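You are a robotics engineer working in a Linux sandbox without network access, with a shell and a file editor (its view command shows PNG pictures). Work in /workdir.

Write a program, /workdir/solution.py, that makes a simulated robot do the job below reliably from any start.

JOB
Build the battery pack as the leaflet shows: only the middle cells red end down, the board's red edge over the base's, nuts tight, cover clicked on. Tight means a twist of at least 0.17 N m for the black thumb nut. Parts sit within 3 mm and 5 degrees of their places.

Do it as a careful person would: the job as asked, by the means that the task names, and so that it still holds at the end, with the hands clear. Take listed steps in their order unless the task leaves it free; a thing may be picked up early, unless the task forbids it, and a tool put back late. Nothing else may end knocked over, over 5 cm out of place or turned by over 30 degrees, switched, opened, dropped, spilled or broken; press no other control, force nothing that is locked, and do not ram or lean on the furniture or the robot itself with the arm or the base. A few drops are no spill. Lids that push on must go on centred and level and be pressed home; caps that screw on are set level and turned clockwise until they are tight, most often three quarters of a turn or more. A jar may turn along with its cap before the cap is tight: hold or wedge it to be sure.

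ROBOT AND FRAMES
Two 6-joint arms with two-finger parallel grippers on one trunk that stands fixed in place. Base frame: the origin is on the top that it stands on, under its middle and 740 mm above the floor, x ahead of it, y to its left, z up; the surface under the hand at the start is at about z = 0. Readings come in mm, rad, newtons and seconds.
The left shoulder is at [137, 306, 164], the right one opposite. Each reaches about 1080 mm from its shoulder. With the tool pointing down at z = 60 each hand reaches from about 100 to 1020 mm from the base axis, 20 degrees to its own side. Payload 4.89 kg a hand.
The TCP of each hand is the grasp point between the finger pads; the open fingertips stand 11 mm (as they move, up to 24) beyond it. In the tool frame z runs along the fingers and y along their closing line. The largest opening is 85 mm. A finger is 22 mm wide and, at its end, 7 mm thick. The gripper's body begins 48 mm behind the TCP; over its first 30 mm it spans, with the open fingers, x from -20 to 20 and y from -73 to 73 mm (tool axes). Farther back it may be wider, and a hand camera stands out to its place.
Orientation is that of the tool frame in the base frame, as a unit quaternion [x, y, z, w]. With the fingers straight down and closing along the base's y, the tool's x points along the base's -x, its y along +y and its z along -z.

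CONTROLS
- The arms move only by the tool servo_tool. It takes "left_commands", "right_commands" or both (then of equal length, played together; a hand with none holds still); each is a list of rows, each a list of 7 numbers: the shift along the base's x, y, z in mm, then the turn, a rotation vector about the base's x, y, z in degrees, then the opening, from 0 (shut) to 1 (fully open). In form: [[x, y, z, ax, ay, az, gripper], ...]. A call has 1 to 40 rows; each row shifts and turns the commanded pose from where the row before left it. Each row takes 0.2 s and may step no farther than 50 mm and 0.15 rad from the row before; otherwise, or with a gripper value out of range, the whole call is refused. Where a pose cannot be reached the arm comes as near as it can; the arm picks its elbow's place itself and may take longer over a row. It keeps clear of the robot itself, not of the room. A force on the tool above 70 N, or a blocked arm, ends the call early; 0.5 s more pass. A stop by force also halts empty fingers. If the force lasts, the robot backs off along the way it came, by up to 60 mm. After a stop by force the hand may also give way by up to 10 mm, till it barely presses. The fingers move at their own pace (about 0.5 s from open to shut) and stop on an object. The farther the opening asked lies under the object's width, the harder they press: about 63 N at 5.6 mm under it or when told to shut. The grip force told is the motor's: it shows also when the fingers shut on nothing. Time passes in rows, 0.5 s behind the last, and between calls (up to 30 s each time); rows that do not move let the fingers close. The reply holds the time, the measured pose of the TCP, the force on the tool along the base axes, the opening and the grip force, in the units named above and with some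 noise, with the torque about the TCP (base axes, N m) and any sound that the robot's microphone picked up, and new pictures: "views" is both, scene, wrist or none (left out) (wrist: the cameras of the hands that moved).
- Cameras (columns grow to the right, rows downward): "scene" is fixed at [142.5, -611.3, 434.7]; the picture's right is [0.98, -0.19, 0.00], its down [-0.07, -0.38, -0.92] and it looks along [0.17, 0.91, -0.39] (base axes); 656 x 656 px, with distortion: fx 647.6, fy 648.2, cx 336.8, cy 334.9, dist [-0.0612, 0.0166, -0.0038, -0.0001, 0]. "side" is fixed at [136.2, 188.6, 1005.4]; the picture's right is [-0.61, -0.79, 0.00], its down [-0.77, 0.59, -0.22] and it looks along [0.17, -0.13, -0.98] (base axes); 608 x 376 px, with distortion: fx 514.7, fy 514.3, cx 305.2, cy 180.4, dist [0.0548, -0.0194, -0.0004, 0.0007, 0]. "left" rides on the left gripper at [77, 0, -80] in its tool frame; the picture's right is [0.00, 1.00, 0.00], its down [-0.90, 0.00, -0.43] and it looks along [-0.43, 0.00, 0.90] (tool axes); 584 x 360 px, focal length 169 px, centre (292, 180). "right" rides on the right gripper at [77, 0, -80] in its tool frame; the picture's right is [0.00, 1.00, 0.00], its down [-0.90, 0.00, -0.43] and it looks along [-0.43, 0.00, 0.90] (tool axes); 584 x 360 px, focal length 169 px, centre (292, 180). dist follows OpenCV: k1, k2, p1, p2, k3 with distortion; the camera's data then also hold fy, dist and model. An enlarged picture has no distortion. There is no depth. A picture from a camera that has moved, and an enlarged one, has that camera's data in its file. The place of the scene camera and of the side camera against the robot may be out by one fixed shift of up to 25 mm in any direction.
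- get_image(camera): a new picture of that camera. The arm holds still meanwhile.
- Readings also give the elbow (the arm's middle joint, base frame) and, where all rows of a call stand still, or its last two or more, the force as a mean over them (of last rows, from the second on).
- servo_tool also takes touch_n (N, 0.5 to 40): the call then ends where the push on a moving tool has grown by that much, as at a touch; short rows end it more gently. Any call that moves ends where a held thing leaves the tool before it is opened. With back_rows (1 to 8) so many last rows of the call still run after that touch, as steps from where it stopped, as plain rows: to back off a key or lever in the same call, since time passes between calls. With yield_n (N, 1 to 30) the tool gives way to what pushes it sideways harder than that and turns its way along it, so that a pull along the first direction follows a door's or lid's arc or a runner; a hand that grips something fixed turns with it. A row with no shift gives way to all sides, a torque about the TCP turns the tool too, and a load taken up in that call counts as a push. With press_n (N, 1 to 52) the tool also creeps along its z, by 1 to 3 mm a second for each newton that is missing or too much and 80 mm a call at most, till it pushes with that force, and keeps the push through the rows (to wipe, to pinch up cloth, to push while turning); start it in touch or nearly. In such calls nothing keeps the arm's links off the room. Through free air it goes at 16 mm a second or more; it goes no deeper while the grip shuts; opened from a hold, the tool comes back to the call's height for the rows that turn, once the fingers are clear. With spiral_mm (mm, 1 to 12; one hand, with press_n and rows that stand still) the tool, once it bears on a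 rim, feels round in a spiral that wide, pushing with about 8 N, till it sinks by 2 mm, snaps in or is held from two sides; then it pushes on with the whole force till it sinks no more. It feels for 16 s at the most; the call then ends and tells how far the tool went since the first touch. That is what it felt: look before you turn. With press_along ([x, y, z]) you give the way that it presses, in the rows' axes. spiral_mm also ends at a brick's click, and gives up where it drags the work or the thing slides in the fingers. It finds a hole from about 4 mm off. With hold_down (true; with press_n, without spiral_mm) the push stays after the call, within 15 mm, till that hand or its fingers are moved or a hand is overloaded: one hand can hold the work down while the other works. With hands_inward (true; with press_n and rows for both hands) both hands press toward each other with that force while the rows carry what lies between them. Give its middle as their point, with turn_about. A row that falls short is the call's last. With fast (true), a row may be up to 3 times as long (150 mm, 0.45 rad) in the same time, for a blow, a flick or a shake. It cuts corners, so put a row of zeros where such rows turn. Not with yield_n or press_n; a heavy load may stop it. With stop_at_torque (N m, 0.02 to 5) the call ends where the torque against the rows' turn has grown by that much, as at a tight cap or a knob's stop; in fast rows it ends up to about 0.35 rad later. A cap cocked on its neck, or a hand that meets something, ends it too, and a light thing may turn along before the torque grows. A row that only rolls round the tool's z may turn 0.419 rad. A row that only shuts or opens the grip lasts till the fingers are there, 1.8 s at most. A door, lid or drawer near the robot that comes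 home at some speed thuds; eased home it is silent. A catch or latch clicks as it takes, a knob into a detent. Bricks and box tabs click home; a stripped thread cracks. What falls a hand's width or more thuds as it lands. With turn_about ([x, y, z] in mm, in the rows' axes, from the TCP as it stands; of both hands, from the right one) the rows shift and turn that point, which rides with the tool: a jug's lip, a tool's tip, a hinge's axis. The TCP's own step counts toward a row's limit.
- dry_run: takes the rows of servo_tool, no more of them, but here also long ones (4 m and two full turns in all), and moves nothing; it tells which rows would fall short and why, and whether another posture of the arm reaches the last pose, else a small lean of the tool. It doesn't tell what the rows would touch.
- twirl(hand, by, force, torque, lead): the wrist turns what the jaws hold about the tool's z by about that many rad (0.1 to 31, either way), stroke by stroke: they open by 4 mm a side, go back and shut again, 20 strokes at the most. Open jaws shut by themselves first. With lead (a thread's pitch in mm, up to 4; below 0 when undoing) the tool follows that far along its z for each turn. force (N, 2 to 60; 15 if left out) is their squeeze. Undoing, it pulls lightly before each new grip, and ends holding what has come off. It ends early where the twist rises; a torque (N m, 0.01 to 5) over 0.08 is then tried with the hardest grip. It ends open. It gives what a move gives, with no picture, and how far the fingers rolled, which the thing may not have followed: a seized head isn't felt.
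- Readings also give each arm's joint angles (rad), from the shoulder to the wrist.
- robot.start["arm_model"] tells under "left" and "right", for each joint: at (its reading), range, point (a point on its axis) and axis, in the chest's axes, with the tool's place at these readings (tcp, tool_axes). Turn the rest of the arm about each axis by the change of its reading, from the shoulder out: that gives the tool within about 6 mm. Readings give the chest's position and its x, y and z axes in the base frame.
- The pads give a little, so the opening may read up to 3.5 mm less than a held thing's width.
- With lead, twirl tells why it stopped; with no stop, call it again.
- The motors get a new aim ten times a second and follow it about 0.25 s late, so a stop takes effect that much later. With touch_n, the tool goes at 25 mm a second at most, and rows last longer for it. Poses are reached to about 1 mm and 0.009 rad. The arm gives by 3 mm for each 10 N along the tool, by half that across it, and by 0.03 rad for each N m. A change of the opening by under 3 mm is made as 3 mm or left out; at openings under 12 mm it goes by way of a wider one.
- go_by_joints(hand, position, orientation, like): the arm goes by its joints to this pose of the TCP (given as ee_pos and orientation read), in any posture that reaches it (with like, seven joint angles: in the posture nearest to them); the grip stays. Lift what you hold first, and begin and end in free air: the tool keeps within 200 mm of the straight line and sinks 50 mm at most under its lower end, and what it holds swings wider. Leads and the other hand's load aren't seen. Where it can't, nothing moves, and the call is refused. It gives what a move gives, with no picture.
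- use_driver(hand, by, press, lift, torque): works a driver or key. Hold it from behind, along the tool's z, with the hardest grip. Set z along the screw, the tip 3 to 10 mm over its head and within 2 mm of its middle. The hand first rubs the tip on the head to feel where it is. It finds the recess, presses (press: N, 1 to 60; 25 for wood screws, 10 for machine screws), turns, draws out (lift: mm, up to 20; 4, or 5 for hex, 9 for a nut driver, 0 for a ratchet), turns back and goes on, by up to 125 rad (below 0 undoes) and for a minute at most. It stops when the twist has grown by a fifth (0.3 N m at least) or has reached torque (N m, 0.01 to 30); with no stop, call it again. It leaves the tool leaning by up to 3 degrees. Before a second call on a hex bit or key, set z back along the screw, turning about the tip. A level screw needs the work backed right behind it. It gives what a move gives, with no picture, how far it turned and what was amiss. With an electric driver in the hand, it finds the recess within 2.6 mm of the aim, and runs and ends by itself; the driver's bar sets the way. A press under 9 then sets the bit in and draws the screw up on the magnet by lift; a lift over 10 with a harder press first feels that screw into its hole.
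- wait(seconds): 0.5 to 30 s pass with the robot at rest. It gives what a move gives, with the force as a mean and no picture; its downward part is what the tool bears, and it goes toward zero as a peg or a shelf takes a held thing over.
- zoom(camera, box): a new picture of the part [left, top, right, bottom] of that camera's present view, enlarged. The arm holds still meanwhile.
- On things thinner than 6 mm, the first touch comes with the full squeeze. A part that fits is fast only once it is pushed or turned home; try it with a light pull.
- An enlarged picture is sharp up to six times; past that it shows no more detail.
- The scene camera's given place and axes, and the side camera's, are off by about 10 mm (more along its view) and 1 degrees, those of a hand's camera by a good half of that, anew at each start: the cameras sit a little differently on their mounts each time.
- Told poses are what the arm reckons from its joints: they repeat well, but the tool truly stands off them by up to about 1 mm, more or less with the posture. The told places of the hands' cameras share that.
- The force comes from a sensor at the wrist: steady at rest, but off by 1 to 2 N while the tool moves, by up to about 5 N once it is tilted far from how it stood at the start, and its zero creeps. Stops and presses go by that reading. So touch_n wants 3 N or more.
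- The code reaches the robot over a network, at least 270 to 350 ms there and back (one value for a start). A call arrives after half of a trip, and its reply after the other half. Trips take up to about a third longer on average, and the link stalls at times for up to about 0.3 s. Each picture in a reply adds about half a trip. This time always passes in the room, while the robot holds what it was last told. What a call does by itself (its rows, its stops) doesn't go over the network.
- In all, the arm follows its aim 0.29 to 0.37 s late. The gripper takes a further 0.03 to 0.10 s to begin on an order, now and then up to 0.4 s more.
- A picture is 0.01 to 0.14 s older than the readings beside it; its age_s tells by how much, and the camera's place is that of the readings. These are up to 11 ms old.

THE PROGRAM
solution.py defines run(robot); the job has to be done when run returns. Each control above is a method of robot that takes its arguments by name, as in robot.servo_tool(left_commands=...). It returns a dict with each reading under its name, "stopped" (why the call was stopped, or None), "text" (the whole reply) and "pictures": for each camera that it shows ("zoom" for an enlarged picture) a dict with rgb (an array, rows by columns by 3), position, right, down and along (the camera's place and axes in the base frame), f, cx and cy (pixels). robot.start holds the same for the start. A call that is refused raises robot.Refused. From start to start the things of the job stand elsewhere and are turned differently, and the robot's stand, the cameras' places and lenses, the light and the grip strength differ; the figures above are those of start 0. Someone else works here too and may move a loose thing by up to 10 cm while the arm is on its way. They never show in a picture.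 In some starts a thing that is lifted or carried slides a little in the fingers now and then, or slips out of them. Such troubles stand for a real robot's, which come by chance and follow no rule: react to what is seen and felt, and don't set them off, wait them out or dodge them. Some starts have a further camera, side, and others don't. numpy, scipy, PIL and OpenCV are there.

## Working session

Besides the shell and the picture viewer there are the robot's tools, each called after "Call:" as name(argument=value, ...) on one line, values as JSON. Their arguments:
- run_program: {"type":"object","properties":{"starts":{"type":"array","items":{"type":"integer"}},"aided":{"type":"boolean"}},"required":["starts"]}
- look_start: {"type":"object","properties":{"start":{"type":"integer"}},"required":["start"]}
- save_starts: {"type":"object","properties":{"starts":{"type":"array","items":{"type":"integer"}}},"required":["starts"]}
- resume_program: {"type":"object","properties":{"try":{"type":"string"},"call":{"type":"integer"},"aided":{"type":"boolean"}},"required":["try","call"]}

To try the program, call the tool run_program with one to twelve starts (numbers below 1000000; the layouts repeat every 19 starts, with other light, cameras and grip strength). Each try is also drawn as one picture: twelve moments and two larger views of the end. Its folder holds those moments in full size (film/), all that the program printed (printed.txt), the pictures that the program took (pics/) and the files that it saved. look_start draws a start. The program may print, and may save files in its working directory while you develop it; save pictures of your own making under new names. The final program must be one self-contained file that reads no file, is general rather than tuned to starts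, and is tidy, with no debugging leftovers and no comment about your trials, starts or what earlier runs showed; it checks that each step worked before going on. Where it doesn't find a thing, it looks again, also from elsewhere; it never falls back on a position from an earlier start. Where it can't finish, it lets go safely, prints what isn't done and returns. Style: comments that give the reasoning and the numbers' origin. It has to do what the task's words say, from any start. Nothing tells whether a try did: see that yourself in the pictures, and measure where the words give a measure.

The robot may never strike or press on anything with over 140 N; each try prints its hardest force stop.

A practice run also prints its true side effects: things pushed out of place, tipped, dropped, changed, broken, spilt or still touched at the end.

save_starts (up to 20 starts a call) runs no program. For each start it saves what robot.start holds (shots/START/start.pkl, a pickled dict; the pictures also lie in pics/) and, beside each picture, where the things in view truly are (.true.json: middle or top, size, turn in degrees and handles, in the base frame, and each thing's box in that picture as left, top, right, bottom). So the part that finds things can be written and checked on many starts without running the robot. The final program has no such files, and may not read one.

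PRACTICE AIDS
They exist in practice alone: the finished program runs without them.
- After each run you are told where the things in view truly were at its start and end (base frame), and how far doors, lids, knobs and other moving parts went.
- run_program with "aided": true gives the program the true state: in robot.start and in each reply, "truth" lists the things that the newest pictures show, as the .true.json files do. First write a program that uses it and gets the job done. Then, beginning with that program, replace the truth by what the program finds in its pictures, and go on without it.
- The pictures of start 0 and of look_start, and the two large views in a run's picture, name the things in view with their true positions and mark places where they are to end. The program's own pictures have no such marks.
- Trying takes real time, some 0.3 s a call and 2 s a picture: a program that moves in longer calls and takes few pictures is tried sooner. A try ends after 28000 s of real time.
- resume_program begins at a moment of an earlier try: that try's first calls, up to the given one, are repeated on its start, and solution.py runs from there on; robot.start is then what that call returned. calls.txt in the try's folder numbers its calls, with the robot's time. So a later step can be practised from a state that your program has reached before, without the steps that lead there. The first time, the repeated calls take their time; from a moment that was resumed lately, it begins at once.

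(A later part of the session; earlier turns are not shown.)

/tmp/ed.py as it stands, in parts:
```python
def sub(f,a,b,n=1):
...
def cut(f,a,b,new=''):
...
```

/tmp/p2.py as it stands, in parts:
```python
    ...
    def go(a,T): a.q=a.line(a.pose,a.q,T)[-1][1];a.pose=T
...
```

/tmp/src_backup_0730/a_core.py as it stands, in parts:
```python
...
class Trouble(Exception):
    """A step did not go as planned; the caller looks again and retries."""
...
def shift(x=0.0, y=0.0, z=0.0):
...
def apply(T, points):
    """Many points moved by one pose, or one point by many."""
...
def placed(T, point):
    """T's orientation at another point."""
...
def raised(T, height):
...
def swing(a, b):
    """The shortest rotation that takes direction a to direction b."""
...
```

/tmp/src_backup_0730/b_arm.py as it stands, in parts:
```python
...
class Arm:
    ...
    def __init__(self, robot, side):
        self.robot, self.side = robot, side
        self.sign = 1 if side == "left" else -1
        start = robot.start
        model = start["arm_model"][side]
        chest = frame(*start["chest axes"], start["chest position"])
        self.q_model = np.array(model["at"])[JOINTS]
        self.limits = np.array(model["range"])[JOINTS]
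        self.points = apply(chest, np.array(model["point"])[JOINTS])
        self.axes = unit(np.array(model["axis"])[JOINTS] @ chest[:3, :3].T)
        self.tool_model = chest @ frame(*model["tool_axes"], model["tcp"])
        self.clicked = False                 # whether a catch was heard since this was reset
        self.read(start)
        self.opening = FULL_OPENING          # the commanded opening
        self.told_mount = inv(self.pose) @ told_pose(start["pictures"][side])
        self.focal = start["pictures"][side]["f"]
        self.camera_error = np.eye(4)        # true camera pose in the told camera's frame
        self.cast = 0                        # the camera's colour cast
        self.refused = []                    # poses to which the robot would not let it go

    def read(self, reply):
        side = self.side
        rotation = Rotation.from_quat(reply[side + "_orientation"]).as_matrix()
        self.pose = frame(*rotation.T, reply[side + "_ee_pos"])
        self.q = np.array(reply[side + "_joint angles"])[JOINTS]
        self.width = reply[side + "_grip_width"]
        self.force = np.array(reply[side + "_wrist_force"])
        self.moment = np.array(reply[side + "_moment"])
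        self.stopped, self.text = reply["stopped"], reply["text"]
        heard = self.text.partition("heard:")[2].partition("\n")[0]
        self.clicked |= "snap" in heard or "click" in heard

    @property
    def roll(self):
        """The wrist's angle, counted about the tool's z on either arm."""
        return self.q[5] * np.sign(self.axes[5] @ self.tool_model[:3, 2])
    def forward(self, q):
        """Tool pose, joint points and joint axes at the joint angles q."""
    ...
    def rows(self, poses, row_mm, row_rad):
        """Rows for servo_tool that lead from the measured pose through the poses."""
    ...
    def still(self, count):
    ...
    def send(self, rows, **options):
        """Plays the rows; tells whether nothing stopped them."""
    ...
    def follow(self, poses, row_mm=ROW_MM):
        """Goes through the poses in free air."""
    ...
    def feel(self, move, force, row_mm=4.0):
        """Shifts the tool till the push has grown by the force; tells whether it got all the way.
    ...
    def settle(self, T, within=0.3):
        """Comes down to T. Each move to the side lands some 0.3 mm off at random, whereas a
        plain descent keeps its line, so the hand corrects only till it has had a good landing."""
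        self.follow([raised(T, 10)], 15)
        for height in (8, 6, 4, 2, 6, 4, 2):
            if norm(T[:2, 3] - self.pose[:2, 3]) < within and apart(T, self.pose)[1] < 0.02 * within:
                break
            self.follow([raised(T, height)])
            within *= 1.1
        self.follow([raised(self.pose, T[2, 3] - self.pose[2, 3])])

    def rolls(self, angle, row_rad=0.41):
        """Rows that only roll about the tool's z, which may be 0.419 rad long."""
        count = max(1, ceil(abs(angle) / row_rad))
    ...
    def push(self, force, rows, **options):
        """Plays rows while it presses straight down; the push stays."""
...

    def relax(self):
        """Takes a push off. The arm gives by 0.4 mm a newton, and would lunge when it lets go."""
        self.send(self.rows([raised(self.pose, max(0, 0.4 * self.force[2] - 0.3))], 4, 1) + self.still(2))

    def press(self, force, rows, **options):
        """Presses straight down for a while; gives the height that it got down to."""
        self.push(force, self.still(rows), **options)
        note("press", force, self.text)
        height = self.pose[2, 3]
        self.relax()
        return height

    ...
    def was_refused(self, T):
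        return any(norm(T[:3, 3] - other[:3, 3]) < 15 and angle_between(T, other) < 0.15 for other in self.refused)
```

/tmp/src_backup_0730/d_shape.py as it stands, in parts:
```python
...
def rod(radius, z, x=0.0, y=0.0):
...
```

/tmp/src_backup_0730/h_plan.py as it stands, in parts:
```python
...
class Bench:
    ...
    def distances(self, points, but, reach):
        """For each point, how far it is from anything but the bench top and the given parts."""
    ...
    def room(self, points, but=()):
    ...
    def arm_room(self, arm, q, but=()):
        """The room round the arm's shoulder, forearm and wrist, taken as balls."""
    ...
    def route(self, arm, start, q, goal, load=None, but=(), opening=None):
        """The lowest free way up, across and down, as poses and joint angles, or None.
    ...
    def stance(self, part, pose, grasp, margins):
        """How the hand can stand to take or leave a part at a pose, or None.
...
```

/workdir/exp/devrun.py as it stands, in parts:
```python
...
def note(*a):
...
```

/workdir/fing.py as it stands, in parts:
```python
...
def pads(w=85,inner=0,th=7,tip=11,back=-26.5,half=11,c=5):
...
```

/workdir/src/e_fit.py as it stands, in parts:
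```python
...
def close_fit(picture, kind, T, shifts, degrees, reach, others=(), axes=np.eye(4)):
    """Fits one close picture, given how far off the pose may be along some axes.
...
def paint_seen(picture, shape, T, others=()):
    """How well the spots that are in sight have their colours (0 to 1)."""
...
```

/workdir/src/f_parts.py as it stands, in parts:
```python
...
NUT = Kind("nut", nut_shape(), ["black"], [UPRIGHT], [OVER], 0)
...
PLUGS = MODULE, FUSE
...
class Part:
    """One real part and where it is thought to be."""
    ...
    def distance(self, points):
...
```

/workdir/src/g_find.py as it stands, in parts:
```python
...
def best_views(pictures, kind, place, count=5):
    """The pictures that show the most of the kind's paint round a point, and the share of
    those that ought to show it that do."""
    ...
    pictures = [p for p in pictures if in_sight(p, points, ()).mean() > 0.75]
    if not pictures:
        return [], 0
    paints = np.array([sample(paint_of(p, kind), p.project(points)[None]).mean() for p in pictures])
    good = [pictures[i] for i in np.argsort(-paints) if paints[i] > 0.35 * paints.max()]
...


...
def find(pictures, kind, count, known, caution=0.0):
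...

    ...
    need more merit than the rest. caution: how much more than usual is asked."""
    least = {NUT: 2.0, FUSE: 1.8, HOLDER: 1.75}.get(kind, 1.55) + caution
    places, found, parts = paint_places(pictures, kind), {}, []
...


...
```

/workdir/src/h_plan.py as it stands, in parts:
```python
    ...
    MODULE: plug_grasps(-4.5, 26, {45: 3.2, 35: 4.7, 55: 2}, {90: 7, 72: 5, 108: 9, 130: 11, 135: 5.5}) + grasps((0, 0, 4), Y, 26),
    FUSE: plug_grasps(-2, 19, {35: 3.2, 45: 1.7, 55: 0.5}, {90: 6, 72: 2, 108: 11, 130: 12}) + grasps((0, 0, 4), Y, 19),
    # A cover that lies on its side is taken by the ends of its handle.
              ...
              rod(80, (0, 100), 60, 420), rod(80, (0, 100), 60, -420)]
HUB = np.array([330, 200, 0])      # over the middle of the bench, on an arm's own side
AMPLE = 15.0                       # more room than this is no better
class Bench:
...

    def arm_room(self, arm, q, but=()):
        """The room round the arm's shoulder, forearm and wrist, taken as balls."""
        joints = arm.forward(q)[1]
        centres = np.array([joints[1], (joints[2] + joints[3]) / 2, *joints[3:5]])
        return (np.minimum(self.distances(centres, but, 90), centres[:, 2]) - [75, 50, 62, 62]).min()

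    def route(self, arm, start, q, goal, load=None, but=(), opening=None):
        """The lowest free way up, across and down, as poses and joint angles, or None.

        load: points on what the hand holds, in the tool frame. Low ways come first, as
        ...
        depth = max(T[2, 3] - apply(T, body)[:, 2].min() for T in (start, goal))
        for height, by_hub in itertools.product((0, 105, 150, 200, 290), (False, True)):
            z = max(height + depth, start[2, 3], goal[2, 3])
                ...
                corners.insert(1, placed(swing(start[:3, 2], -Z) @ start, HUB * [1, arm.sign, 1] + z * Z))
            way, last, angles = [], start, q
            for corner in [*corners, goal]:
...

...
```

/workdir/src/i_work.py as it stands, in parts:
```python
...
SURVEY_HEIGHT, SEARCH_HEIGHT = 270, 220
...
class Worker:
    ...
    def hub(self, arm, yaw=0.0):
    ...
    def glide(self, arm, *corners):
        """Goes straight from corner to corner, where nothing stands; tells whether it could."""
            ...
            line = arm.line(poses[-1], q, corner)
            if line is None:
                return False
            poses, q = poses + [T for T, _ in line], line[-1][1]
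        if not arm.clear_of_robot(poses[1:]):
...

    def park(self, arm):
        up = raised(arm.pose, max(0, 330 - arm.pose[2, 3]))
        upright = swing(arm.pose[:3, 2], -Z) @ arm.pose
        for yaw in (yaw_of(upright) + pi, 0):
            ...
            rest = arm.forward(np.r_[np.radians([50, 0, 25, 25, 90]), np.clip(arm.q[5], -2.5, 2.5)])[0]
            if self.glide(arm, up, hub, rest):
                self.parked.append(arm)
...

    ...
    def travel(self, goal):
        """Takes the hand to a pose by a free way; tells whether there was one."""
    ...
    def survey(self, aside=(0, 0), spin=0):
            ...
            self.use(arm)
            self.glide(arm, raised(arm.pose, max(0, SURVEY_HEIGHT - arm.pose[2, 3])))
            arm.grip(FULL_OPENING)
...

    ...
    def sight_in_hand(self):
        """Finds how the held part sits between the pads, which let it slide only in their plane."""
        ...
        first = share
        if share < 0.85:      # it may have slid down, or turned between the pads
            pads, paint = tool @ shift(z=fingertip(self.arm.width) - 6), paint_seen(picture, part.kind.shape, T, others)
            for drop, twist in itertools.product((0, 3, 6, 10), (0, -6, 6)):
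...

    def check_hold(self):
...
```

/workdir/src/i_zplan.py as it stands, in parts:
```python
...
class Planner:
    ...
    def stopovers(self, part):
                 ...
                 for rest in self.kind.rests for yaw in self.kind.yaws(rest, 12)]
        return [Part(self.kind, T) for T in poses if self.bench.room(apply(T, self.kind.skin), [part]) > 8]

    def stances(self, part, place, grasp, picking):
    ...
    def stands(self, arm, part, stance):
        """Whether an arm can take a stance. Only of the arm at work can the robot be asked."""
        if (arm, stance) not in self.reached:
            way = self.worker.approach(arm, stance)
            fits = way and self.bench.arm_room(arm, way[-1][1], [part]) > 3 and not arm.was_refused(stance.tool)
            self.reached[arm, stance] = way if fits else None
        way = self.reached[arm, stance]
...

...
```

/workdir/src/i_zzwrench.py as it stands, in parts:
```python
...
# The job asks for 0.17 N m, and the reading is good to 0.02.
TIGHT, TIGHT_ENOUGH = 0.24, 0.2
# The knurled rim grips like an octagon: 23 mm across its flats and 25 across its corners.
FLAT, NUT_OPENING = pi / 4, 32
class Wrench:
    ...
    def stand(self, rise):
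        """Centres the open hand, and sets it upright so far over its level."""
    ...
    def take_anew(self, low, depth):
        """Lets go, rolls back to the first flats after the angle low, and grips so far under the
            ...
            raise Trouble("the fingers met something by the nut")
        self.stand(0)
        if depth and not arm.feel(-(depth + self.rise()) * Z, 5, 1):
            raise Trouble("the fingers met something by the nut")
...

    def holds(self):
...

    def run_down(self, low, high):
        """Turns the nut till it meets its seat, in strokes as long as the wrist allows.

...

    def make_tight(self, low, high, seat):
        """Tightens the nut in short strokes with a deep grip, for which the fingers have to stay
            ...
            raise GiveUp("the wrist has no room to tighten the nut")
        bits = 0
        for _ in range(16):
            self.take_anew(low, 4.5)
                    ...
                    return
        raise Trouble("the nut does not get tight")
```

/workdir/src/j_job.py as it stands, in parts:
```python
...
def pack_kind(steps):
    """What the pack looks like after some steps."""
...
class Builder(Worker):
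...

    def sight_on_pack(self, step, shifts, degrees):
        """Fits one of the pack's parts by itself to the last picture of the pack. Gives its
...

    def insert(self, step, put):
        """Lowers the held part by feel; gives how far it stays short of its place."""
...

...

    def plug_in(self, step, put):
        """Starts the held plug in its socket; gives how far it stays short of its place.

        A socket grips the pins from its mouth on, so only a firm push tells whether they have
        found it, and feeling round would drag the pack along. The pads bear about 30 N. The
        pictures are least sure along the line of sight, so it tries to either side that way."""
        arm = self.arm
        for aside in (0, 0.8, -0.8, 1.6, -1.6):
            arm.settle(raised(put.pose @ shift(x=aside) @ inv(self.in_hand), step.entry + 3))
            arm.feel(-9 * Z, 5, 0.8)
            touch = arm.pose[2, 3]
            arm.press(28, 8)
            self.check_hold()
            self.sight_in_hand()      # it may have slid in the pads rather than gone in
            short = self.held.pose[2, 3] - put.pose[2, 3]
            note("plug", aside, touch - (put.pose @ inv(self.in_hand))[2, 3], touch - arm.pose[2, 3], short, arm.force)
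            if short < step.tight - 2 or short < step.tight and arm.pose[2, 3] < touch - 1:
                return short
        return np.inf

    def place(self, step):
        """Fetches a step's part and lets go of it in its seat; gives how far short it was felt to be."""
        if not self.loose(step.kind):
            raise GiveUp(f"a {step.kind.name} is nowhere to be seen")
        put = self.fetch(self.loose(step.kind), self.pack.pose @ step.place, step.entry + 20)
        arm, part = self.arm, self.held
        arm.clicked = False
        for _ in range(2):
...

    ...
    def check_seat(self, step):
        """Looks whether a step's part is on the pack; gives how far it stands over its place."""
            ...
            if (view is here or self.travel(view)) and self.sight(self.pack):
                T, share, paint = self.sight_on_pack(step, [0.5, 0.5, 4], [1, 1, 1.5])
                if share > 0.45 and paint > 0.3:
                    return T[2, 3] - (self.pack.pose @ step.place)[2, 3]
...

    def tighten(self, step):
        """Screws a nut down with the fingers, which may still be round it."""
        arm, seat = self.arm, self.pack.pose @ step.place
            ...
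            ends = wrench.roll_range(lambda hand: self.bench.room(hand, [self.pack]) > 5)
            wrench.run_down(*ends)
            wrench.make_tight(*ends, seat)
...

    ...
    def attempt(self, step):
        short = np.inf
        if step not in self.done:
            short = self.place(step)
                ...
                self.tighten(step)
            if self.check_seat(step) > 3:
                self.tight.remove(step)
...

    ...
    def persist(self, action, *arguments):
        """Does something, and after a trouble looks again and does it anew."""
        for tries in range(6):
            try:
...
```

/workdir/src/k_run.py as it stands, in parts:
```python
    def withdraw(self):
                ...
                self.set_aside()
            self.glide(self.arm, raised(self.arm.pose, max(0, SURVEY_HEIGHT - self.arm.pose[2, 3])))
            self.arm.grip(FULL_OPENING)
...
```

```bash
cd /workdir && cp -r src /tmp/src_040 && cat > /tmp/a.py <<'E'
exec(open('/tmp/ed.py').read())
# --- arm
sub('b_arm.py','''        self.clicked |= "snap" in heard or "click" in heard
''','''        self.clicked |= "snap" in heard or "click" in heard
        if "leant on something" in self.text:
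            self.stopped = self.stopped or "it leant on something"
            self.refused.append(self.pose)
''')
sub('b_arm.py','''# poses to which the robot would not let it go''','''# poses that proved out of its reach''')
sub('b_arm.py','''        self.follow([raised(T, 10)], 15)
        for height in (8, 6, 4, 2, 6, 4, 2):
''','''        self.follow([raised(T, 10)], 15)
        idle = self.force
        for height in (8, 6, 4, 2, 6, 4, 2):
''')
sub('b_arm.py','''            within *= 1.1
''','''            within *= 1.1
            if norm(self.force - idle) > 7:
                self.relax()
                raise Trouble(f"the {self.side} hand met something on its way down")
''')
cut('b_arm.py','    def relax(self):','    def press(self','''    def lift(self, height):
        self.send(self.rows([raised(self.pose, height)], 4, 1) + self.still(3))

    def relax(self):
        """Takes a push off, as the arm would lunge when it lets go. It gives by 0.4 mm a newton
        along the tool and by 0.25 across it: the stated figures, and 0.1 for its motors."""
        along = self.pose[:3, 2]
        give = 0.25 * self.force + 0.15 * along * (along @ self.force)
        if give[2] > 0.6:
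            self.lift(give[2] - 0.4)

''')
sub('b_arm.py','norm(T[:3, 3] - other[:3, 3]) < 15','norm(T[:2, 3] - other[:2, 3]) < 15')
# --- plan
sub('h_plan.py','{35: 3.2, 45: 1.7, 55: 0.5}','{35: 3.2, 45: 3.7, 55: 4.4}')
cut('h_plan.py','    def arm_room(','    def route(','''    def arm_room(self, arm, q, but=()):
        """The room round the arm's shoulder, forearm and three wrist housings, taken as balls."""
        tool, (foot, shoulder, elbow, first, second, _), _ = arm.forward(q)
        third = apply(tool, -245 * Z)
        centres = np.array([1.1 * shoulder - 0.1 * foot, (elbow + first) / 2, (elbow + 3 * first) / 4,
                            first, (first + second) / 2, second, (second + third) / 2, third])
        return (np.minimum(self.distances(centres, but, 90), centres[:, 2]) - [75, 55, 55, 68, 58, 62, 58, 70]).min()

''')
cut('h_plan.py','        for height, by_hub in itertools.product((0, 105','            way, last, angles = [], start, q','''        foot, hub = arm.points[0], HUB * [1, arm.sign, 1]
        for drawn_in, height, by_hub in itertools.product((0, 0.1), (0, 105, 150, 200, 290), (False, True)):
            z = max(height + depth, start[2, 3], goal[2, 3])
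            # A stretched arm can't rise without drawing in.
            corners = [placed(T, [*T[:2, 3] + drawn_in * (foot[:2] - T[:2, 3]), z]) for T in (start, goal)]
            if by_hub:      # the wrist rolls only there, where it has room
                corners[1:1] = [placed(swing((T[:3, 3] - foot) * [1, 1, 0], (hub - foot) * [1, 1, 0])
                                       @ swing(T[:3, 2], -Z) @ T, hub + z * Z) for T in (start, goal)]
''')
sub('i_zplan.py','''        return [Part(self.kind, T) for T in poses if self.bench.room(apply(T, self.kind.skin), [part]) > 8]
''','''        return [place for place in (Part(self.kind, T) for T in poses) if self.bench.room(place.skin, [part]) > 8
                and all(sweep.distance(place.skin).min() > 0 for sweep in SHOULDER_SWEEPS)]
''')
sub('h_plan.py','HUB = np.array','''SHOULDER_SWEEPS = [rod(230, (90, 230), 60, y) for y in (-420, 420)]      # no place for a tall part
HUB = np.array''')
sub('i_zplan.py','''            fits = way and self.bench.arm_room(arm, way[-1][1], [part]) > 3 and not arm.was_refused(stance.tool)
''','''            q = way and way[-1][1]
            fits = way and q[2] > 0.7 and self.bench.arm_room(arm, q, [part]) > 3 and not arm.was_refused(stance.tool)
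''')
sub('i_zplan.py','"""Whether an arm can take a stance. Only of the arm at work can the robot be asked."""','''"""Whether an arm can take a stance with some bend left in its elbow. Only of the arm at
        work can the robot be asked."""''')
# --- work
sub('i_work.py','''            if line is None:
                return False
            poses, q = poses''','''            if line is None or any(self.bench.arm_room(arm, angles, [self.held]) < -3 for _, angles in line):
                return False
            poses, q = poses''')
cut('i_work.py','    def park(self, arm):','        upright = swing(arm.pose','''    def rise(self, arm, height):
        """Takes a hand up to a height. A stretched arm has to draw in for that."""
        up, inward = max(0, height - arm.pose[2, 3]) * Z, (arm.points[0] - arm.pose[:3, 3]) * [1, 1, 0]
        if up[2] > 5 and not any(self.glide(arm, shift(*up + share * inward) @ arm.pose) for share in (0, 0.1, 0.2)):
            if arm is not self.arm or not self.travel(self.hub(arm)):
                raise Trouble(f"the {arm.side} hand can't rise")

    def park(self, arm):
        self.rise(arm, 330)
''')
sub('i_work.py','self.glide(arm, up, hub, rest)','self.glide(arm, hub, rest)')
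sub('i_work.py','            self.glide(arm, raised(arm.pose, max(0, SURVEY_HEIGHT - arm.pose[2, 3])))','            self.rise(arm, SURVEY_HEIGHT)')
sub('k_run.py','self.glide(self.arm, raised(self.arm.pose, max(0, SURVEY_HEIGHT - self.arm.pose[2, 3])))','self.rise(self.arm, SURVEY_HEIGHT)')
sub('i_work.py','''        if share < 0.85:      # it may have slid down, or turned between the pads
''','''        # It may have slid down, or turned between the pads. A plug's ends hardly show against them.
        if share < (0.55 if part.kind in PLUGS else 0.85):
''')
sub('g_find.py','''    least = {NUT''','''    if not pictures:
        return []
    least = {NUT''')
# --- wrench
sub('i_zzwrench.py','TIGHT, TIGHT_ENOUGH = 0.24, 0.2','TIGHT, TIGHT_ENOUGH = 0.26, 0.21\nPITCH, THREAD = 0.8, 4.8      # an M5 nut that is set on its stud has six turns to go')
sub('i_zzwrench.py','''        self.stand(0)
        if depth''','''        for _ in range(4):
            self.stand(0)
            if depth or -0.6 < self.rise() < 0.4:
                break
        if depth''')
cut('i_zzwrench.py','    def run_down(','    def make_tight','''    def run_down(self, low, high, height):
        """Turns the nut down from a height to near its seat, in strokes as long as the wrist allows.

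        These sweep over a socket, so the fingers have ever less of the rim as the nut sinks.
        For the last third of a turn that would be too little."""
        arm, left = self.arm, 2 * pi * (min(height, THREAD) / PITCH - 0.35)
        while left > 2 * FLAT:
            self.take_anew(low, 0)
            stroke = min(left, high - arm.roll)
            free = self.holds() and arm.push(8, arm.rolls(stroke) + arm.still(1), stop_at_torque=0.11)
            left -= stroke
            note("stroke", free, left / 2 / pi, arm.pose[:3, 3] - self.level, arm.width, arm.force, arm.moment)
            if not free or not self.holds():
                return

''')
cut('i_zzwrench.py','        bits = 0\n','        raise Trouble("the nut does not get tight")','''        twists = [0.1]
        for _ in range(20):
            self.take_anew(low, 4.5)
            if not self.holds():
                raise Trouble("the nut is not between the fingers")
            # On its seat the twist grows by 0.2 N m a radian. It is read at rest after each bit,
            # and a single high reading may be a snag.
            while arm.roll < high - 0.06 and self.rise() > -6.5:
                bit = max(0.12, (TIGHT - max(twists[-2:])) / 0.35)
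                arm.push(20, arm.rolls(min(bit, high - arm.roll), max(0.1, bit / 3)) + arm.still(3))
                twists.append(arm.moment[2] - self.idle)
                note("bit", twists[-1], arm.roll - low, arm.pose[:3, 3] - self.level, arm.width, arm.force)
                if sum(twist > TIGHT_ENOUGH for twist in twists) >= (2 if max(twists[-2:]) > TIGHT else 5):
                    return
''')
# --- job
cut('j_job.py','    def sight_on_pack(','    def insert(','''    def sight_on_pack(self, step, shifts, degrees, highest=0):
        """Fits one of the pack's parts, which may stand so much too high, by itself to the last
        picture of the pack. Gives its pose, and the shares of its edges and paint that are seen."""
        others = Part(pack_kind([other for other in self.done if other is not step]), self.pack.pose).solids
        results = []
        for rise in np.arange(0, highest + 1, 2.5):
            T, share = close_fit(self.picture, step.kind, raised(self.pack.pose @ step.place, rise), shifts, degrees, 1.5, others)
            results.append((T, share, paint_seen(self.picture, step.kind.shape, T, others)))
            if share > 0.8:
                break
        T, share, paint = max(results, key=lambda result: result[1] + result[2] / 2 - result[0][2, 3] / 100)
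        note("on pack", step.kind.name, share, paint, self.pack.pose @ step.place, T, self.picture, step.kind)
        return T, share, paint

''')
cut('j_job.py','    def plug_in(','    def place(self','''    def plug_in(self, step, put):
        """Starts the held plug in its socket; gives how far it stays short of its place.

        A socket grips the pins from its mouth on, so feeling round would drag the pack along.
        The hand pushes as hard as the pads bear, and tries with a light pull. The pictures
        are least sure along the line of sight, so further tries are to either side that way."""
        arm = self.arm
        for aside in (0, 0.8, -0.8, 1.6, -1.6):
            arm.settle(raised(put.pose @ shift(x=aside) @ inv(self.in_hand), step.entry + 3))
            idle = arm.force[2]
            arm.feel(-9 * Z, 5, 0.8)
            arm.press(24, 8)
            self.check_hold()
            self.sight_in_hand()      # it may have slid in the pads rather than gone in
            short = self.held.pose[2, 3] - put.pose[2, 3]
            note("plug", aside, short, arm.force[2] - idle)
            if short < step.entry - 3.5:
                return short
            for _ in range(3):
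                arm.lift(1.3)
                note("pull", arm.force[2] - idle)
                if arm.force[2] < idle - 1.6:      # the pack weighs 6 N
                    arm.press(24, 6)
                    return min(short, step.tight)
        return np.inf

''')
sub('j_job.py','''                T, share, paint = self.sight_on_pack(step, [0.5, 0.5, 4], [1, 1, 1.5])
                if share > 0.45 and paint > 0.3:''','''                T, share, paint = self.sight_on_pack(step, [0.5, 0.5, 4], [1, 1, 1.5], max(step.tight, step.slack))
                if share > 0.45 and paint > 0.3 or step.kind in PLUGS and share > 0.3 and paint > 0.75:''')
sub('j_job.py','''    def tighten(self, step):
        """Screws a nut down with the fingers, which may still be round it."""''','''    def tighten(self, step, height):
        """Screws a nut down from a height with the fingers, which may still be round it."""''')
sub('j_job.py','wrench.run_down(*ends)','wrench.run_down(*ends, height)')
cut('j_job.py','        short = np.inf\n        if step not in self.done:','            if self.check_seat(step) > 3:','''        fresh = step not in self.done
        short = self.place(step) if fresh else np.inf
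        if step.kind is NUT:
            if step not in self.tight:
                self.tighten(step, THREAD if fresh else self.check_seat(step) - 0.3)
''')
sub('j_job.py','for tries in range(6):','for tries in range(10):')
E
python - < /tmp/a.py && python build.py exp/devrun.py && cat /tmp/p2.py
```

```text
import dev
from dev import *
import time,os
msgs=[]
dev.note=lambda *a:msgs.append(a)
def seg(a,b,n=8): return np.linspace(a,b,n)
def links(a,q):
    T,P,ax=a.forward(q);el=P[2]+ax[2]*((P[1]-P[2])@ax[2])
    return dict(foot=seg(P[0]*[1,1,0],P[0]),sh=seg(P[0],P[1]),up=seg(P[1],el,20),fore=seg(P[2],P[3],20),w1=seg(P[3],P[4]),w2=seg(P[4],P[5]),w3=seg(P[5],apply(T,-100*Z)),hand=seg(apply(T,-100*Z),T[:3,3]),cam=apply(T,[[85,0,-92]]))
TH={('hand','ssh'):102,('w2','sup'):141,('w3','ssh'):158,('w2','trunk0'):90,('hand','sup'):95,('w3','trunk0'):105,('w3','sup'):150,('cam','ssh'):105,('fore','oup'):262,('hand','ofoot'):113,('w3','ofoot'):153,('w2','oup'):132,('w1','osh'):178,('cam','ofoot'):115,('w1','trunk1'):60}
def model_ok(a,o,q):
    K=links(a,q);ob={'o'+k:v for k,v in o.items()};ob.update({'s'+k:v for k,v in K.items()});ob['trunk0']=seg([0,0,0],[0,0,100]);ob['trunk1']=seg([0,0,100],[0,0,300])
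    return all(((K[k][:,None]-ob[n])**2).sum(2).min()>t*t for (k,n),t in TH.items())
def setup(n):
    d=pickle.load(open(glob.glob(f'/workdir/runs/01[12]_start{n}/data.pkl')[0],'rb'));start=d['start'];del d
    cl,kn=stored(n)
    tree = KDTree(cl);_, c = connected_components(tree.sparse_distance_matrix(tree, 15, output_type="coo_matrix"));cl=cl[np.bincount(c)[c] > 25]
    b=Builder(FakeRobot(start));b.bench.parts=[Part(p.kind,p.kind.rested(p.pose)) for p in kn];kn=b.bench.parts;b.bench.set_relief(cl);b.pack=[p for p in kn if p.kind is BASE][0];b.cl=cl
    b.arm=b.arms[0];b.dry=0;b.line=[]
    def go(a,T): a.q=a.line(a.pose,a.q,T)[-1][1];a.pose=T
    for a,o in (b.arms,b.arms[::-1]):
        O=links(o,np.radians([50,0,25,25,90,0]))
        def clear(poses,a=a,O=O):
            b.dry+=1;q=a.q
            for T in poses:
                q=a.inverse(T,q)
                if q is None or not model_ok(a,O,q): return False
            return True
        a.clear_of_robot=clear
        a.follow=lambda poses,mm=0,a=a:[go(a,T) for T in poses]
        go(a,b.hub(a))
    def use(a):
        if a is not b.arm: b.arm=a;a.pose=b.hub(a);a.q=a.inverse(a.pose,a.q_model);b.line.append('>'+a.side[0])
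    b.use=use
    def take(part,pick): b.held=part;b.in_hand=inv(pick.grasp.T);b.arm.width=pick.grasp.width;return True
    def set_down(put):
        ok=b.travel(put.above(HOVER));b.held.pose=put.pose;b.line.append(f'RELAY-{b.held.kind.name[:3]}{msgs[-1][4]}(p{msgs[-1][6]})@{put.pose[0,3]:.0f},{put.pose[1,3]:.0f}'+('' if ok else '!!'));b.held=None
    b.pick_up,b.set_down,b.check_hold=take,set_down,lambda:0
    return b
def play(b,until=16):
    line=b.line
    if hasattr(b,'place_base') and not b.done: 
        t0=time.time();b.place_base();line.append(f'[{time.time()-t0:.0f}s]')
    for step in STEPS[len(b.done):until]:
        t0=time.time();msgs.clear();b.dry=0
        try:
            put=b.fetch(b.loose(step.kind),b.pack.pose@step.place,step.entry+20);part=b.held
            if not b.travel(put.above(step.entry+40)): line.append('NOTRAVEL')
            m=msgs[-1];line.append(f'{m[1][:2]}'+(f'{m[4]}' if m[4] else '')+(f'(p{m[6]})' if m[6]<4 else '')+('A' if m[7].any() else '')+(f'(r{m[9]})' if m[9]<1.8 else ''))
        except Trouble as e:
            line.append('FAIL '+str(e));part=b.loose(step.kind)[0]
        if b.dry>8: line[-1]+=f'x{b.dry}'
        b.held=None;b.bench.parts.remove(part);b.done.append(step);b.pack.kind=pack_kind(b.done)
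        if time.time()-t0>8: line[-1]+=f'[{time.time()-t0:.0f}s]'
if os.environ.get('L'):
  for n in map(int,os.environ['L'].split()):
    T0=time.time();b=setup(19+n);play(b);print(n,f'{time.time()-T0:.0f}s',' '.join(b.line),flush=True)
```

```bash
cd /workdir && export OMP_NUM_THREADS=1 && (L="0 2 4 6 8 10 12 14 16 18" timeout 560 python - < /tmp/p2.py > /tmp/o1 2>&1 & L="1 3 5 7 9 11 13 15 17" timeout 560 python - < /tmp/p2.py > /tmp/o2 2>&1; wait); sort -n /tmp/o1 /tmp/o2 | cut -c1-330
```

```text
0 47s [3s] ho ce[8s] ce ce ce ce ce sp sp ho bo nu RELAY-nut20(p11.5)@160,270 nux12 RELAY-mod90(p11.5)@347,270 mo45x15 fu55 >l co
1 53s RELAY-bas0(p11.5)@236,112 [5s] ho ce[11s] ce[10s] ce ce ce ce sp sp ho bo nu nu >l mo35 >r fu45 co
2 50s [3s] ho ce[9s] ce[9s] ce ce ce ce sp sp ho bo nu nu mo45 fu35 co
3 52s [3s] ho ce[10s] ce[10s] ce ce ce ce sp sp ho bo nu nu mo45 fu35(r1.4) co
4 61s [2s] ho ce[10s] ce[8s] ce ce ce ce sp sp >l ho bo nu nu RELAY-mod130(p11.5)@210,263 >r RELAY-mod90(p11.5)@210,263 mo55x23[9s] RELAY-fus108(p11.1)@286,267 fu55x22 co
5 80s [2s] RELAY-hol25(p6.6)@300,270 hox29 ce[10s] ce[9s] ce ce ce ce sp sp RELAY-cov25(p11.5)@160,-30 hox12 bo nu nu RELAY-cov0(p11.5)@330,270 RELAY-mod90(p11.5)@150,-133 >l RELAY-mod45(p11.5)@160,57 >r mo45x31[17s] RELAY-fus45(p8.5)@156,-140 fu35x16 co
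6 86s RELAY-bas0(p11.5)@263,64 [5s] ho ce[10s] ce[8s] ce ce ce RELAY-cel45(p11.5)@150,-170 cex12 sp sp ho bo nu nu RELAY-cov0(p11.5)@310,250 RELAY-mod90(p6.7)@144,234 >l mo55x18[14s] RELAY-fus90(p3.1)@156,-170 >r RELAY-fus90(p11.5)@156,230 fu55x28[20s] co
7 89s RELAY-bas0(p8.5)@180,34 [7s] ho ce[12s] ce[10s] ce ce ce ce sp sp ho bo(p3.9) nu nu >l RELAY-mod90(p9.8)@320,107 mo45x18 fu35(r1.4) RELAY-cov75(p11.5)@290,140 cox24[27s]
8 60s [3s] ho ce[11s] ce[9s] ce ce ce ce sp sp RELAY-cov0(p11.5)@150,120 hox12[8s] bo nu nu RELAY-mod90(p2.6)@364,156 mo55x14 fu55(r1.3) co
9 59s [3s] ho ce[10s] ce ce ce ce ce sp sp(p1.0) ho bo nu RELAY-nut20(p11.5)@310,270 nux12 RELAY-mod90(p11.2)@336,196 mo55(p2.9)x16 fu55 co
10 50s [3s] ho ce[11s] ce[9s] ce ce ce ce sp sp ho bo nu nu mo45 fu55(p3.5) co
11 102s [3s] hox10 ce[10s] ce[10s] ce[8s] ce ce ce sp sp >l RELAY-cov75(p11.3)@150,130 >r RELAY-cov0(p11.5)@150,130 hox35[10s] bo nu nu >l RELAY-mod135(p11.5)@400,270 RELAY-mod135(p11.5)@400,263 mo45x27[38s] fu45 co
12 63s [3s] ho ce[11s] ce[8s] ce ce ce RELAY-cel45(p11.1)@220,270 cex12 sp sp ho bo nu nu RELAY-mod130(p3.2)@426,-134 mo55x15 RELAY-cov0(p11.5)@400,180 >l fu35(r1.4)x25[8s] co
13 57s RELAY-bas0(p11.5)@257,63 [6s] ho ce[10s] ce[9s] ce[8s] ce ce ce sp sp ho bo nu nu(p3.3) >l mo45 fu45 co
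14 58s [3s] ho ce[12s] ce[11s] ce ce ce ce sp sp ho bo nu RELAY-nut20(p6.9)@150,180 nux12 mo45 fu45(r1.3) co
15 54s [3s] ho ce[10s] ce ce ce ce ce sp sp ho bo nu RELAY-nut20(p7.5)@300,270 nux12 RELAY-mod108(p9.3)@300,277 mo45x12 RELAY-fus90(p11.5)@306,267 fu55(r1.3)x17 co
16 68s [2s] ho ce[12s] ce[11s] ce ce ce ce sp sp RELAY-cov0(p11.5)@150,-120 hox12[9s] bo nu nu RELAY-mod90(p11.3)@160,247 mo55x14 fu55 co
```

```bash
cd /workdir; cat cfg.json; df -h /workdir | tail -1; du -sh runs
```

```text
{"keep":1}
/dev/vda        252G  4.3G   77G   6% /
2.7G	runs
```

Call:
run_program(starts=[7,8,9,10,11,12])

```text
start 7: the program ran to its end; ended at 2334 s after 1300 calls; force stops 0; side effects: none; picture: runs/041_start7/film.png
truly, at the start (base frame, mm): battery pack base middle [141.0, 26.0, 44.0], turned -141.0 degrees; cell holder middle [189.0, 277.0, 9.0], turned 175.0 degrees; cell holder middle [277.0, 168.0, 9.0], turned 90.0 degrees; teal cell middle [234.0, -178.0, 38.0], turned 94.0 degrees; teal cell middle [231.0, -136.0, 38.0], turned 164.0 degrees; teal cell middle [237.0, -220.0, 38.0], turned -126.0 degrees; teal cell middle [261.0, -45.0, 32.0], turned 98.0 degrees; teal cell middle [283.0, -216.0, 38.0], turned 14.0 degrees; teal cell middle [280.0, -174.0, 38.0], turned 84.0 degrees; blue spacer middle [123.0, -106.0, 15.0], turned -23.0 degrees; blue spacer middle [268.0, -8.0, 15.0], turned 149.0 degrees; green contact board middle [419.0, -90.0, 14.0], turned 105.0 degrees; black thumb nut middle [339.0, 84.0, 8.0], turned 94.0 degrees; black thumb nut middle [400.0, 97.0, 8.0], turned 175.0 degrees; yellow blade fuse middle [409.0, -264.0, 3.0], turned -101.0 degrees; purple balance module middle [167.0, -214.0, 7.0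], turned 88.0 degrees
truly, at the end (base frame, mm): battery pack base middle [178.0, 41.0, 44.0], turned -153.0 degrees; cell holder middle [177.0, 41.0, 23.0], turned 28.0 degrees; cell holder middle [177.0, 41.0, 70.0], turned 28.0 degrees; teal cell middle [148.0, 46.0, 46.0], turned 82.0 degrees; teal cell middle [169.0, 57.0, 46.0], turned 141.0 degrees; teal cell middle [164.0, 15.0, 46.0], turned -146.0 degrees; teal cell middle [191.0, 68.0, 46.0], turned 85.0 degrees; teal cell middle [185.0, 26.0, 46.0], turned 12.0 degrees; teal cell middle [207.0, 37.0, 46.0], turned 78.0 degrees; blue spacer middle [136.0, 20.0, 46.0], turned -21.0 degrees; blue spacer middle [219.0, 63.0, 46.0], turned 138.0 degrees; green contact board middle [177.0, 41.0, 86.0], turned -153.0 degrees; black thumb nut middle [136.0, 19.0, 89.0], turned 41.0 degrees; black thumb nut middle [220.0, 63.0, 89.0], turned 101.0 degrees; yellow blade fuse middle [163.0, 34.0, 95.0], turned 27.0 degrees; purple balance module middle [192.0, 49.0, 96.0], turned 27.0 degrees
Trouble: the base is not where it was.
Trouble: the pack is not where it was.
Trouble: the fuse does not snap home.
Trouble: the fuse does not snap home.
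Trouble: the fuse does not snap home.
BUILT
calls 1300 sim 2333 wall 3372

start 8: the program ran to its end; ended at 2048 s after 1163 calls; force stops 0; side effects: none; picture: runs/041_start8/film.png
truly, at the start (base frame, mm): battery pack base middle [205.0, 2.0, 44.0], turned -177.0 degrees; cell holder middle [291.0, 170.0, 9.0], turned -90.0 degrees; cell holder middle [378.0, 113.0, 9.0], turned 98.0 degrees; teal cell middle [270.0, -200.0, 38.0], turned 90.0 degrees; teal cell middle [270.0, -158.0, 38.0], turned 160.0 degrees; teal cell middle [265.0, -290.0, 32.0], turned 160.0 degrees; teal cell middle [334.0, -26.0, 32.0], turned 180.0 degrees; teal cell middle [316.0, -242.0, 38.0], turned 10.0 degrees; teal cell middle [316.0, -200.0, 38.0], turned 80.0 degrees; blue spacer middle [121.0, 139.0, 15.0], turned -143.0 degrees; blue spacer middle [306.0, 52.0, 15.0], turned -99.0 degrees; green contact board middle [426.0, -186.0, 17.0], turned 10.0 degrees; black thumb nut middle [433.0, 15.0, 8.0], turned -111.0 degrees; black thumb nut middle [376.0, -26.0, 8.0], turned 91.0 degrees; yellow blade fuse middle [478.0, -316.0, 3.0], turned 92.0 degrees; purple balance module middle [118.0, -72.0, 7.0], turned 65.0 degrees
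truly, at the end (base frame, mm): battery pack base middle [208.0, 5.0, 44.0], turned 180.0 degrees; cell holder middle [209.0, 5.0, 23.0], turned -180.0 degrees; cell holder middle [209.0, 5.0, 70.0], turned 180.0 degrees; teal cell middle [232.0, -12.0, 46.0], turned 121.0 degrees; teal cell middle [208.0, 22.0, 46.0], turned 130.0 degrees; teal cell middle [232.0, 22.0, 46.0], turned 163.0 degrees; teal cell middle [184.0, 23.0, 46.0], turned -178.0 degrees; teal cell middle [208.0, -12.0, 46.0], turned 46.0 degrees; teal cell middle [184.0, -12.0, 46.0], turned 83.0 degrees; blue spacer middle [255.0, 5.0, 46.0], turned -113.0 degrees; green contact board middle [208.0, 5.0, 86.0], turned 180.0 degrees; black thumb nut middle [255.0, 5.0, 89.0], turned 175.0 degrees; black thumb nut middle [161.0, 5.0, 89.0], turned 8.0 degrees; yellow blade fuse middle [192.0, 5.0, 95.0], turned 0.0 degrees; orange pack cover middle [208.0, 5.0, 73.0], turned 179.0 degrees; fuse block middle [398.0, -87.0, 7.0], turned -90.0 degrees
Trouble: the fuse does not go in.
BUILT
calls 1163 sim 2048 wall 3465

start 9: the program ran to its end; ended at 1785 s after 1034 calls; force stops 0; side effects: none; picture: runs/041_start9/film.png
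truly, at the start (base frame, mm): battery pack base middle [216.0, 135.0, 44.0], turned 102.0 degrees; cell holder middle [54.0, 175.0, 9.0], turned 33.0 degrees; cell holder middle [262.0, 313.0, 9.0], turned 75.0 degrees; teal cell middle [293.0, -102.0, 38.0], turned 88.0 degrees; teal cell middle [295.0, -60.0, 38.0], turned 158.0 degrees; teal cell middle [171.0, -190.0, 32.0], turned -11.0 degrees; teal cell middle [341.0, -61.0, 38.0], turned -62.0 degrees; teal cell middle [337.0, -145.0, 38.0], turned 8.0 degrees; teal cell middle [339.0, -103.0, 38.0], turned 78.0 degrees; blue spacer middle [369.0, -206.0, 15.0], turned -177.0 degrees; blue spacer middle [200.0, -37.0, 15.0], turned -21.0 degrees; green contact board middle [433.0, -97.0, 21.0], turned -101.0 degrees; black thumb nut middle [362.0, 202.0, 8.0], turned -72.0 degrees; black thumb nut middle [347.0, 104.0, 8.0], turned 126.0 degrees; yellow blade fuse middle [233.0, -132.0, 3.0], turned 156.0 degrees; purple balance module middle [149.0, -50.0, 7.0], turned -38.0 degrees
truly, at the end (base frame, mm): battery pack base middle [214.0, 136.0, 44.0], turned 103.0 degrees; cell holder middle [214.0, 136.0, 23.0], turned 103.0 degrees; cell holder middle [214.0, 136.0, 70.0], turned 103.0 degrees; teal cell middle [237.0, 116.0, 46.0], turned 88.0 degrees; teal cell middle [231.0, 140.0, 46.0], turned 76.0 degrees; teal cell middle [192.0, 155.0, 46.0], turned -18.0 degrees; teal cell middle [203.0, 108.0, 46.0], turned -47.0 degrees; teal cell middle [197.0, 131.0, 46.0], turned 2.0 degrees; teal cell middle [226.0, 163.0, 46.0], turned 84.0 degrees; blue spacer middle [204.0, 182.0, 46.0], turned 151.0 degrees; blue spacer middle [225.0, 90.0, 46.0], turned -10.0 degrees; green contact board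 middle [215.0, 136.0, 86.0], turned 103.0 degrees; black thumb nut middle [204.0, 182.0, 89.0], turned -118.0 degrees; black thumb nut middle [225.0, 90.0, 89.0], turned 56.0 degrees; yellow blade fuse middle [211.0, 152.0, 95.0], turned 103.0 degrees; purple balance module middle [218.0, 120.0, 96.0], turned -77.0 degrees
Trouble: the right arm did not get through: stopped in row 6 (right hand): the held thing left the tool; the commanded pose is now the measured one.
the cell has slipped out
BUILT
calls 1034 sim 1785 wall 2712

start 10: the program ran to its end; ended at 1266 s after 861 calls; force stops 0; side effects: none; picture: runs/041_start10/film.png
truly, at the start (base frame, mm): battery pack base middle [233.0, 75.0, 44.0], turned -90.0 degrees; cell holder middle [73.0, 256.0, 9.0], turned -3.0 degrees; cell holder middle [216.0, 230.0, 9.0], turned -59.0 degrees; teal cell middle [181.0, -94.0, 38.0], turned 98.0 degrees; teal cell middle [175.0, -52.0, 38.0], turned 168.0 degrees; teal cell middle [285.0, -141.0, 32.0], turned -173.0 degrees; teal cell middle [256.0, -45.0, 32.0], turned 1.0 degrees; teal cell middle [232.0, -129.0, 38.0], turned 18.0 degrees; teal cell middle [227.0, -87.0, 38.0], turned 88.0 degrees; blue spacer middle [138.0, 122.0, 15.0], turned -173.0 degrees; blue spacer middle [366.0, 80.0, 15.0], turned -61.0 degrees; green contact board middle [423.0, -167.0, 7.0], turned -96.0 degrees; black thumb nut middle [321.0, 138.0, 8.0], turned 16.0 degrees; black thumb nut middle [328.0, 203.0, 8.0], turned 172.0 degrees; yellow blade fuse middle [94.0, 63.0, 3.0], turned -142.0 degrees; purple balance module middle [445.0, -67.0, 7.0], turned -28.0 degrees
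truly, at the end (base frame, mm): battery pack base middle [237.0, 76.0, 44.0], turned -97.0 degrees; cell holder middle [73.0, 256.0, 9.0], turned -3.0 degrees; cell holder middle [238.0, 76.0, 23.0], turned -97.0 degrees; teal cell middle [258.0, 98.0, 46.0], turned 127.0 degrees; teal cell middle [255.0, 74.0, 46.0], turned 166.0 degrees; teal cell middle [252.0, 50.0, 46.0], turned -172.0 degrees; teal cell middle [224.0, 102.0, 46.0], turned -6.0 degrees; teal cell middle [221.0, 79.0, 46.0], turned -28.0 degrees; teal cell middle [217.0, 55.0, 46.0], turned 74.0 degrees; blue spacer middle [232.0, 30.0, 47.0], turned -158.0 degrees; blue spacer middle [243.0, 122.0, 47.0], turned -72.0 degrees; green contact board middle [423.0, -167.0, 7.0], turned -96.0 degrees; black thumb nut middle [321.0, 138.0, 8.0], turned 16.0 degrees; black thumb nut middle [328.0, 203.0, 8.0], turned 172.0 degrees; yellow blade fuse middle [94.0, 63.0, 3.0], turned -142.0 degrees; purple balance module middle [445.0, -67.0, 7.0], turned -28.0 degrees
Trouble: the holder is not between the fingers.
Trouble: the holder is out of reach as it seems to lie.
Trouble: the holder is out of reach as it seems to lie.
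Trouble: the holder is out of reach as it seems to lie.
Trouble: the holder is out of reach as it seems to lie.
Trouble: the holder is out of reach as it seems to lie.
Trouble: the holder is out of reach as it seems to lie.
Trouble: the holder is out of reach as it seems to lie.
Trouble: the holder is out of reach as it seems to lie.
Trouble: the holder is out of reach as it seems to lie.
Traceback (most recent call last):
  File "solution.py", line 2517, in run
    b.persist(b.attempt, step); save(b, f's{len(b.done):02d}')
    ~~~~~~~~~^^^^^^^^^^^^^^^^^
  File "solution.py", line 2427, in persist
    raise GiveUp("too many troubles in a row")
<run_path>.GiveUp: too many troubles in a row

calls 861 sim 1224 wall 1427

start 11: the program ran to its end; ended at 2000 s after 1098 calls; force stops 0; side effects: none; picture: runs/041_start11/film.png
truly, at the start (base frame, mm): battery pack base middle [234.0, 222.0, 44.0], turned -92.0 degrees; cell holder middle [46.0, 235.0, 9.0], turned 175.0 degrees; cell holder middle [296.0, 422.0, 9.0], turned -74.0 degrees; teal cell middle [220.0, 50.0, 38.0], turned 90.0 degrees; teal cell middle [220.0, 92.0, 38.0], turned 160.0 degrees; teal cell middle [125.0, -8.0, 32.0], turned -147.0 degrees; teal cell middle [397.0, 230.0, 32.0], turned 50.0 degrees; teal cell middle [266.0, 8.0, 38.0], turned 10.0 degrees; teal cell middle [266.0, 50.0, 38.0], turned 80.0 degrees; blue spacer middle [353.0, 229.0, 15.0], turned 5.0 degrees; blue spacer middle [151.0, 210.0, 15.0], turned -94.0 degrees; green contact board middle [378.0, -14.0, 18.0], turned 166.0 degrees; black thumb nut middle [345.0, 279.0, 8.0], turned 151.0 degrees; black thumb nut middle [447.0, 273.0, 8.0], turned -112.0 degrees; yellow blade fuse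 middle [418.0, 100.0, 3.0], turned 34.0 degrees; purple balance module middle [69.0, 122.0, 7.0], turned 162.0 degrees
truly, at the end (base frame, mm): battery pack base middle [231.0, 226.0, 44.0], turned -95.0 degrees; cell holder middle [231.0, 226.0, 23.0], turned 85.0 degrees; cell holder middle [231.0, 226.0, 70.0], turned 84.0 degrees; teal cell middle [212.0, 204.0, 46.0], turned 74.0 degrees; teal cell middle [249.0, 224.0, 46.0], turned 142.0 degrees; teal cell middle [246.0, 200.0, 46.0], turned -89.0 degrees; teal cell middle [251.0, 248.0, 46.0], turned 63.0 degrees; teal cell middle [214.0, 227.0, 46.0], turned -19.0 degrees; teal cell middle [216.0, 252.0, 46.0], turned 72.0 degrees; blue spacer middle [236.0, 273.0, 46.0], turned 19.0 degrees; green contact board middle [231.0, 226.0, 86.0], turned -96.0 degrees; black thumb nut middle [236.0, 272.0, 89.0], turned 100.0 degrees; black thumb nut middle [227.0, 179.0, 89.0], turned -163.0 degrees; yellow blade fuse middle [229.0, 210.0, 95.0], turned -96.0 degrees; purple balance module middle [232.0, 242.0, 96.0], turned 84.0 degrees; orange pack cover middle [231.0, 226.0, 73.0], turned -96.0 degrees
Trouble: the right arm did not get through: it leant on something.
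Trouble: the fuse is not where it was.
BUILT
calls 1098 sim 2000 wall 2891

start 12: the program ran to its end; ended at 1802 s after 1022 calls; force stops 0; side effects: none; picture: runs/041_start12/film.png
truly, at the start (base frame, mm): battery pack base middle [232.0, 101.0, 44.0], turned 89.0 degrees; cell holder middle [71.0, 200.0, 9.0], turned 112.0 degrees; cell holder middle [235.0, 303.0, 9.0], turned -90.0 degrees; teal cell middle [220.0, -50.0, 38.0], turned 90.0 degrees; teal cell middle [220.0, -8.0, 38.0], turned 160.0 degrees; teal cell middle [78.0, -2.0, 32.0], turned -146.0 degrees; teal cell middle [266.0, -8.0, 38.0], turned -60.0 degrees; teal cell middle [266.0, -92.0, 38.0], turned 10.0 degrees; teal cell middle [266.0, -50.0, 38.0], turned 80.0 degrees; blue spacer middle [156.0, 150.0, 15.0], turned -57.0 degrees; blue spacer middle [141.0, 29.0, 15.0], turned 53.0 degrees; green contact board middle [400.0, -4.0, 17.0], turned -1.0 degrees; black thumb nut middle [427.0, 82.0, 8.0], turned 103.0 degrees; black thumb nut middle [311.0, 175.0, 8.0], turned 41.0 degrees; yellow blade fuse middle [330.0, 245.0, 3.0], turned -87.0 degrees; purple balance module middle [371.0, -146.0, 7.0], turned 106.0 degrees
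truly, at the end (base frame, mm): battery pack base middle [234.0, 102.0, 44.0], turned 87.0 degrees; cell holder middle [234.0, 102.0, 70.0], turned 86.0 degrees; cell holder middle [234.0, 102.0, 23.0], turned -94.0 degrees; teal cell middle [249.0, 77.0, 46.0], turned 86.0 degrees; teal cell middle [216.0, 103.0, 46.0], turned 172.0 degrees; teal cell middle [218.0, 127.0, 46.0], turned -71.0 degrees; teal cell middle [214.0, 79.0, 46.0], turned -39.0 degrees; teal cell middle [251.0, 101.0, 46.0], turned -35.0 degrees; teal cell middle [253.0, 125.0, 46.0], turned 65.0 degrees; blue spacer middle [230.0, 55.0, 46.0], turned -74.0 degrees; blue spacer middle [236.0, 148.0, 46.0], turned 88.0 degrees; green contact board middle [234.0, 102.0, 86.0], turned 86.0 degrees; black thumb nut middle [236.0, 149.0, 89.0], turned 40.0 degrees; black thumb nut middle [231.0, 55.0, 89.0], turned -8.0 degrees; yellow blade fuse middle [235.0, 118.0, 95.0], turned -94.0 degrees; purple balance module middle [233.0, 86.0, 96.0], turned -94.0 degrees
Trouble: the cell did not stay where it was put.
Trouble: the nut is not where it was.
BUILT
calls 1022 sim 1802 wall 2690
```

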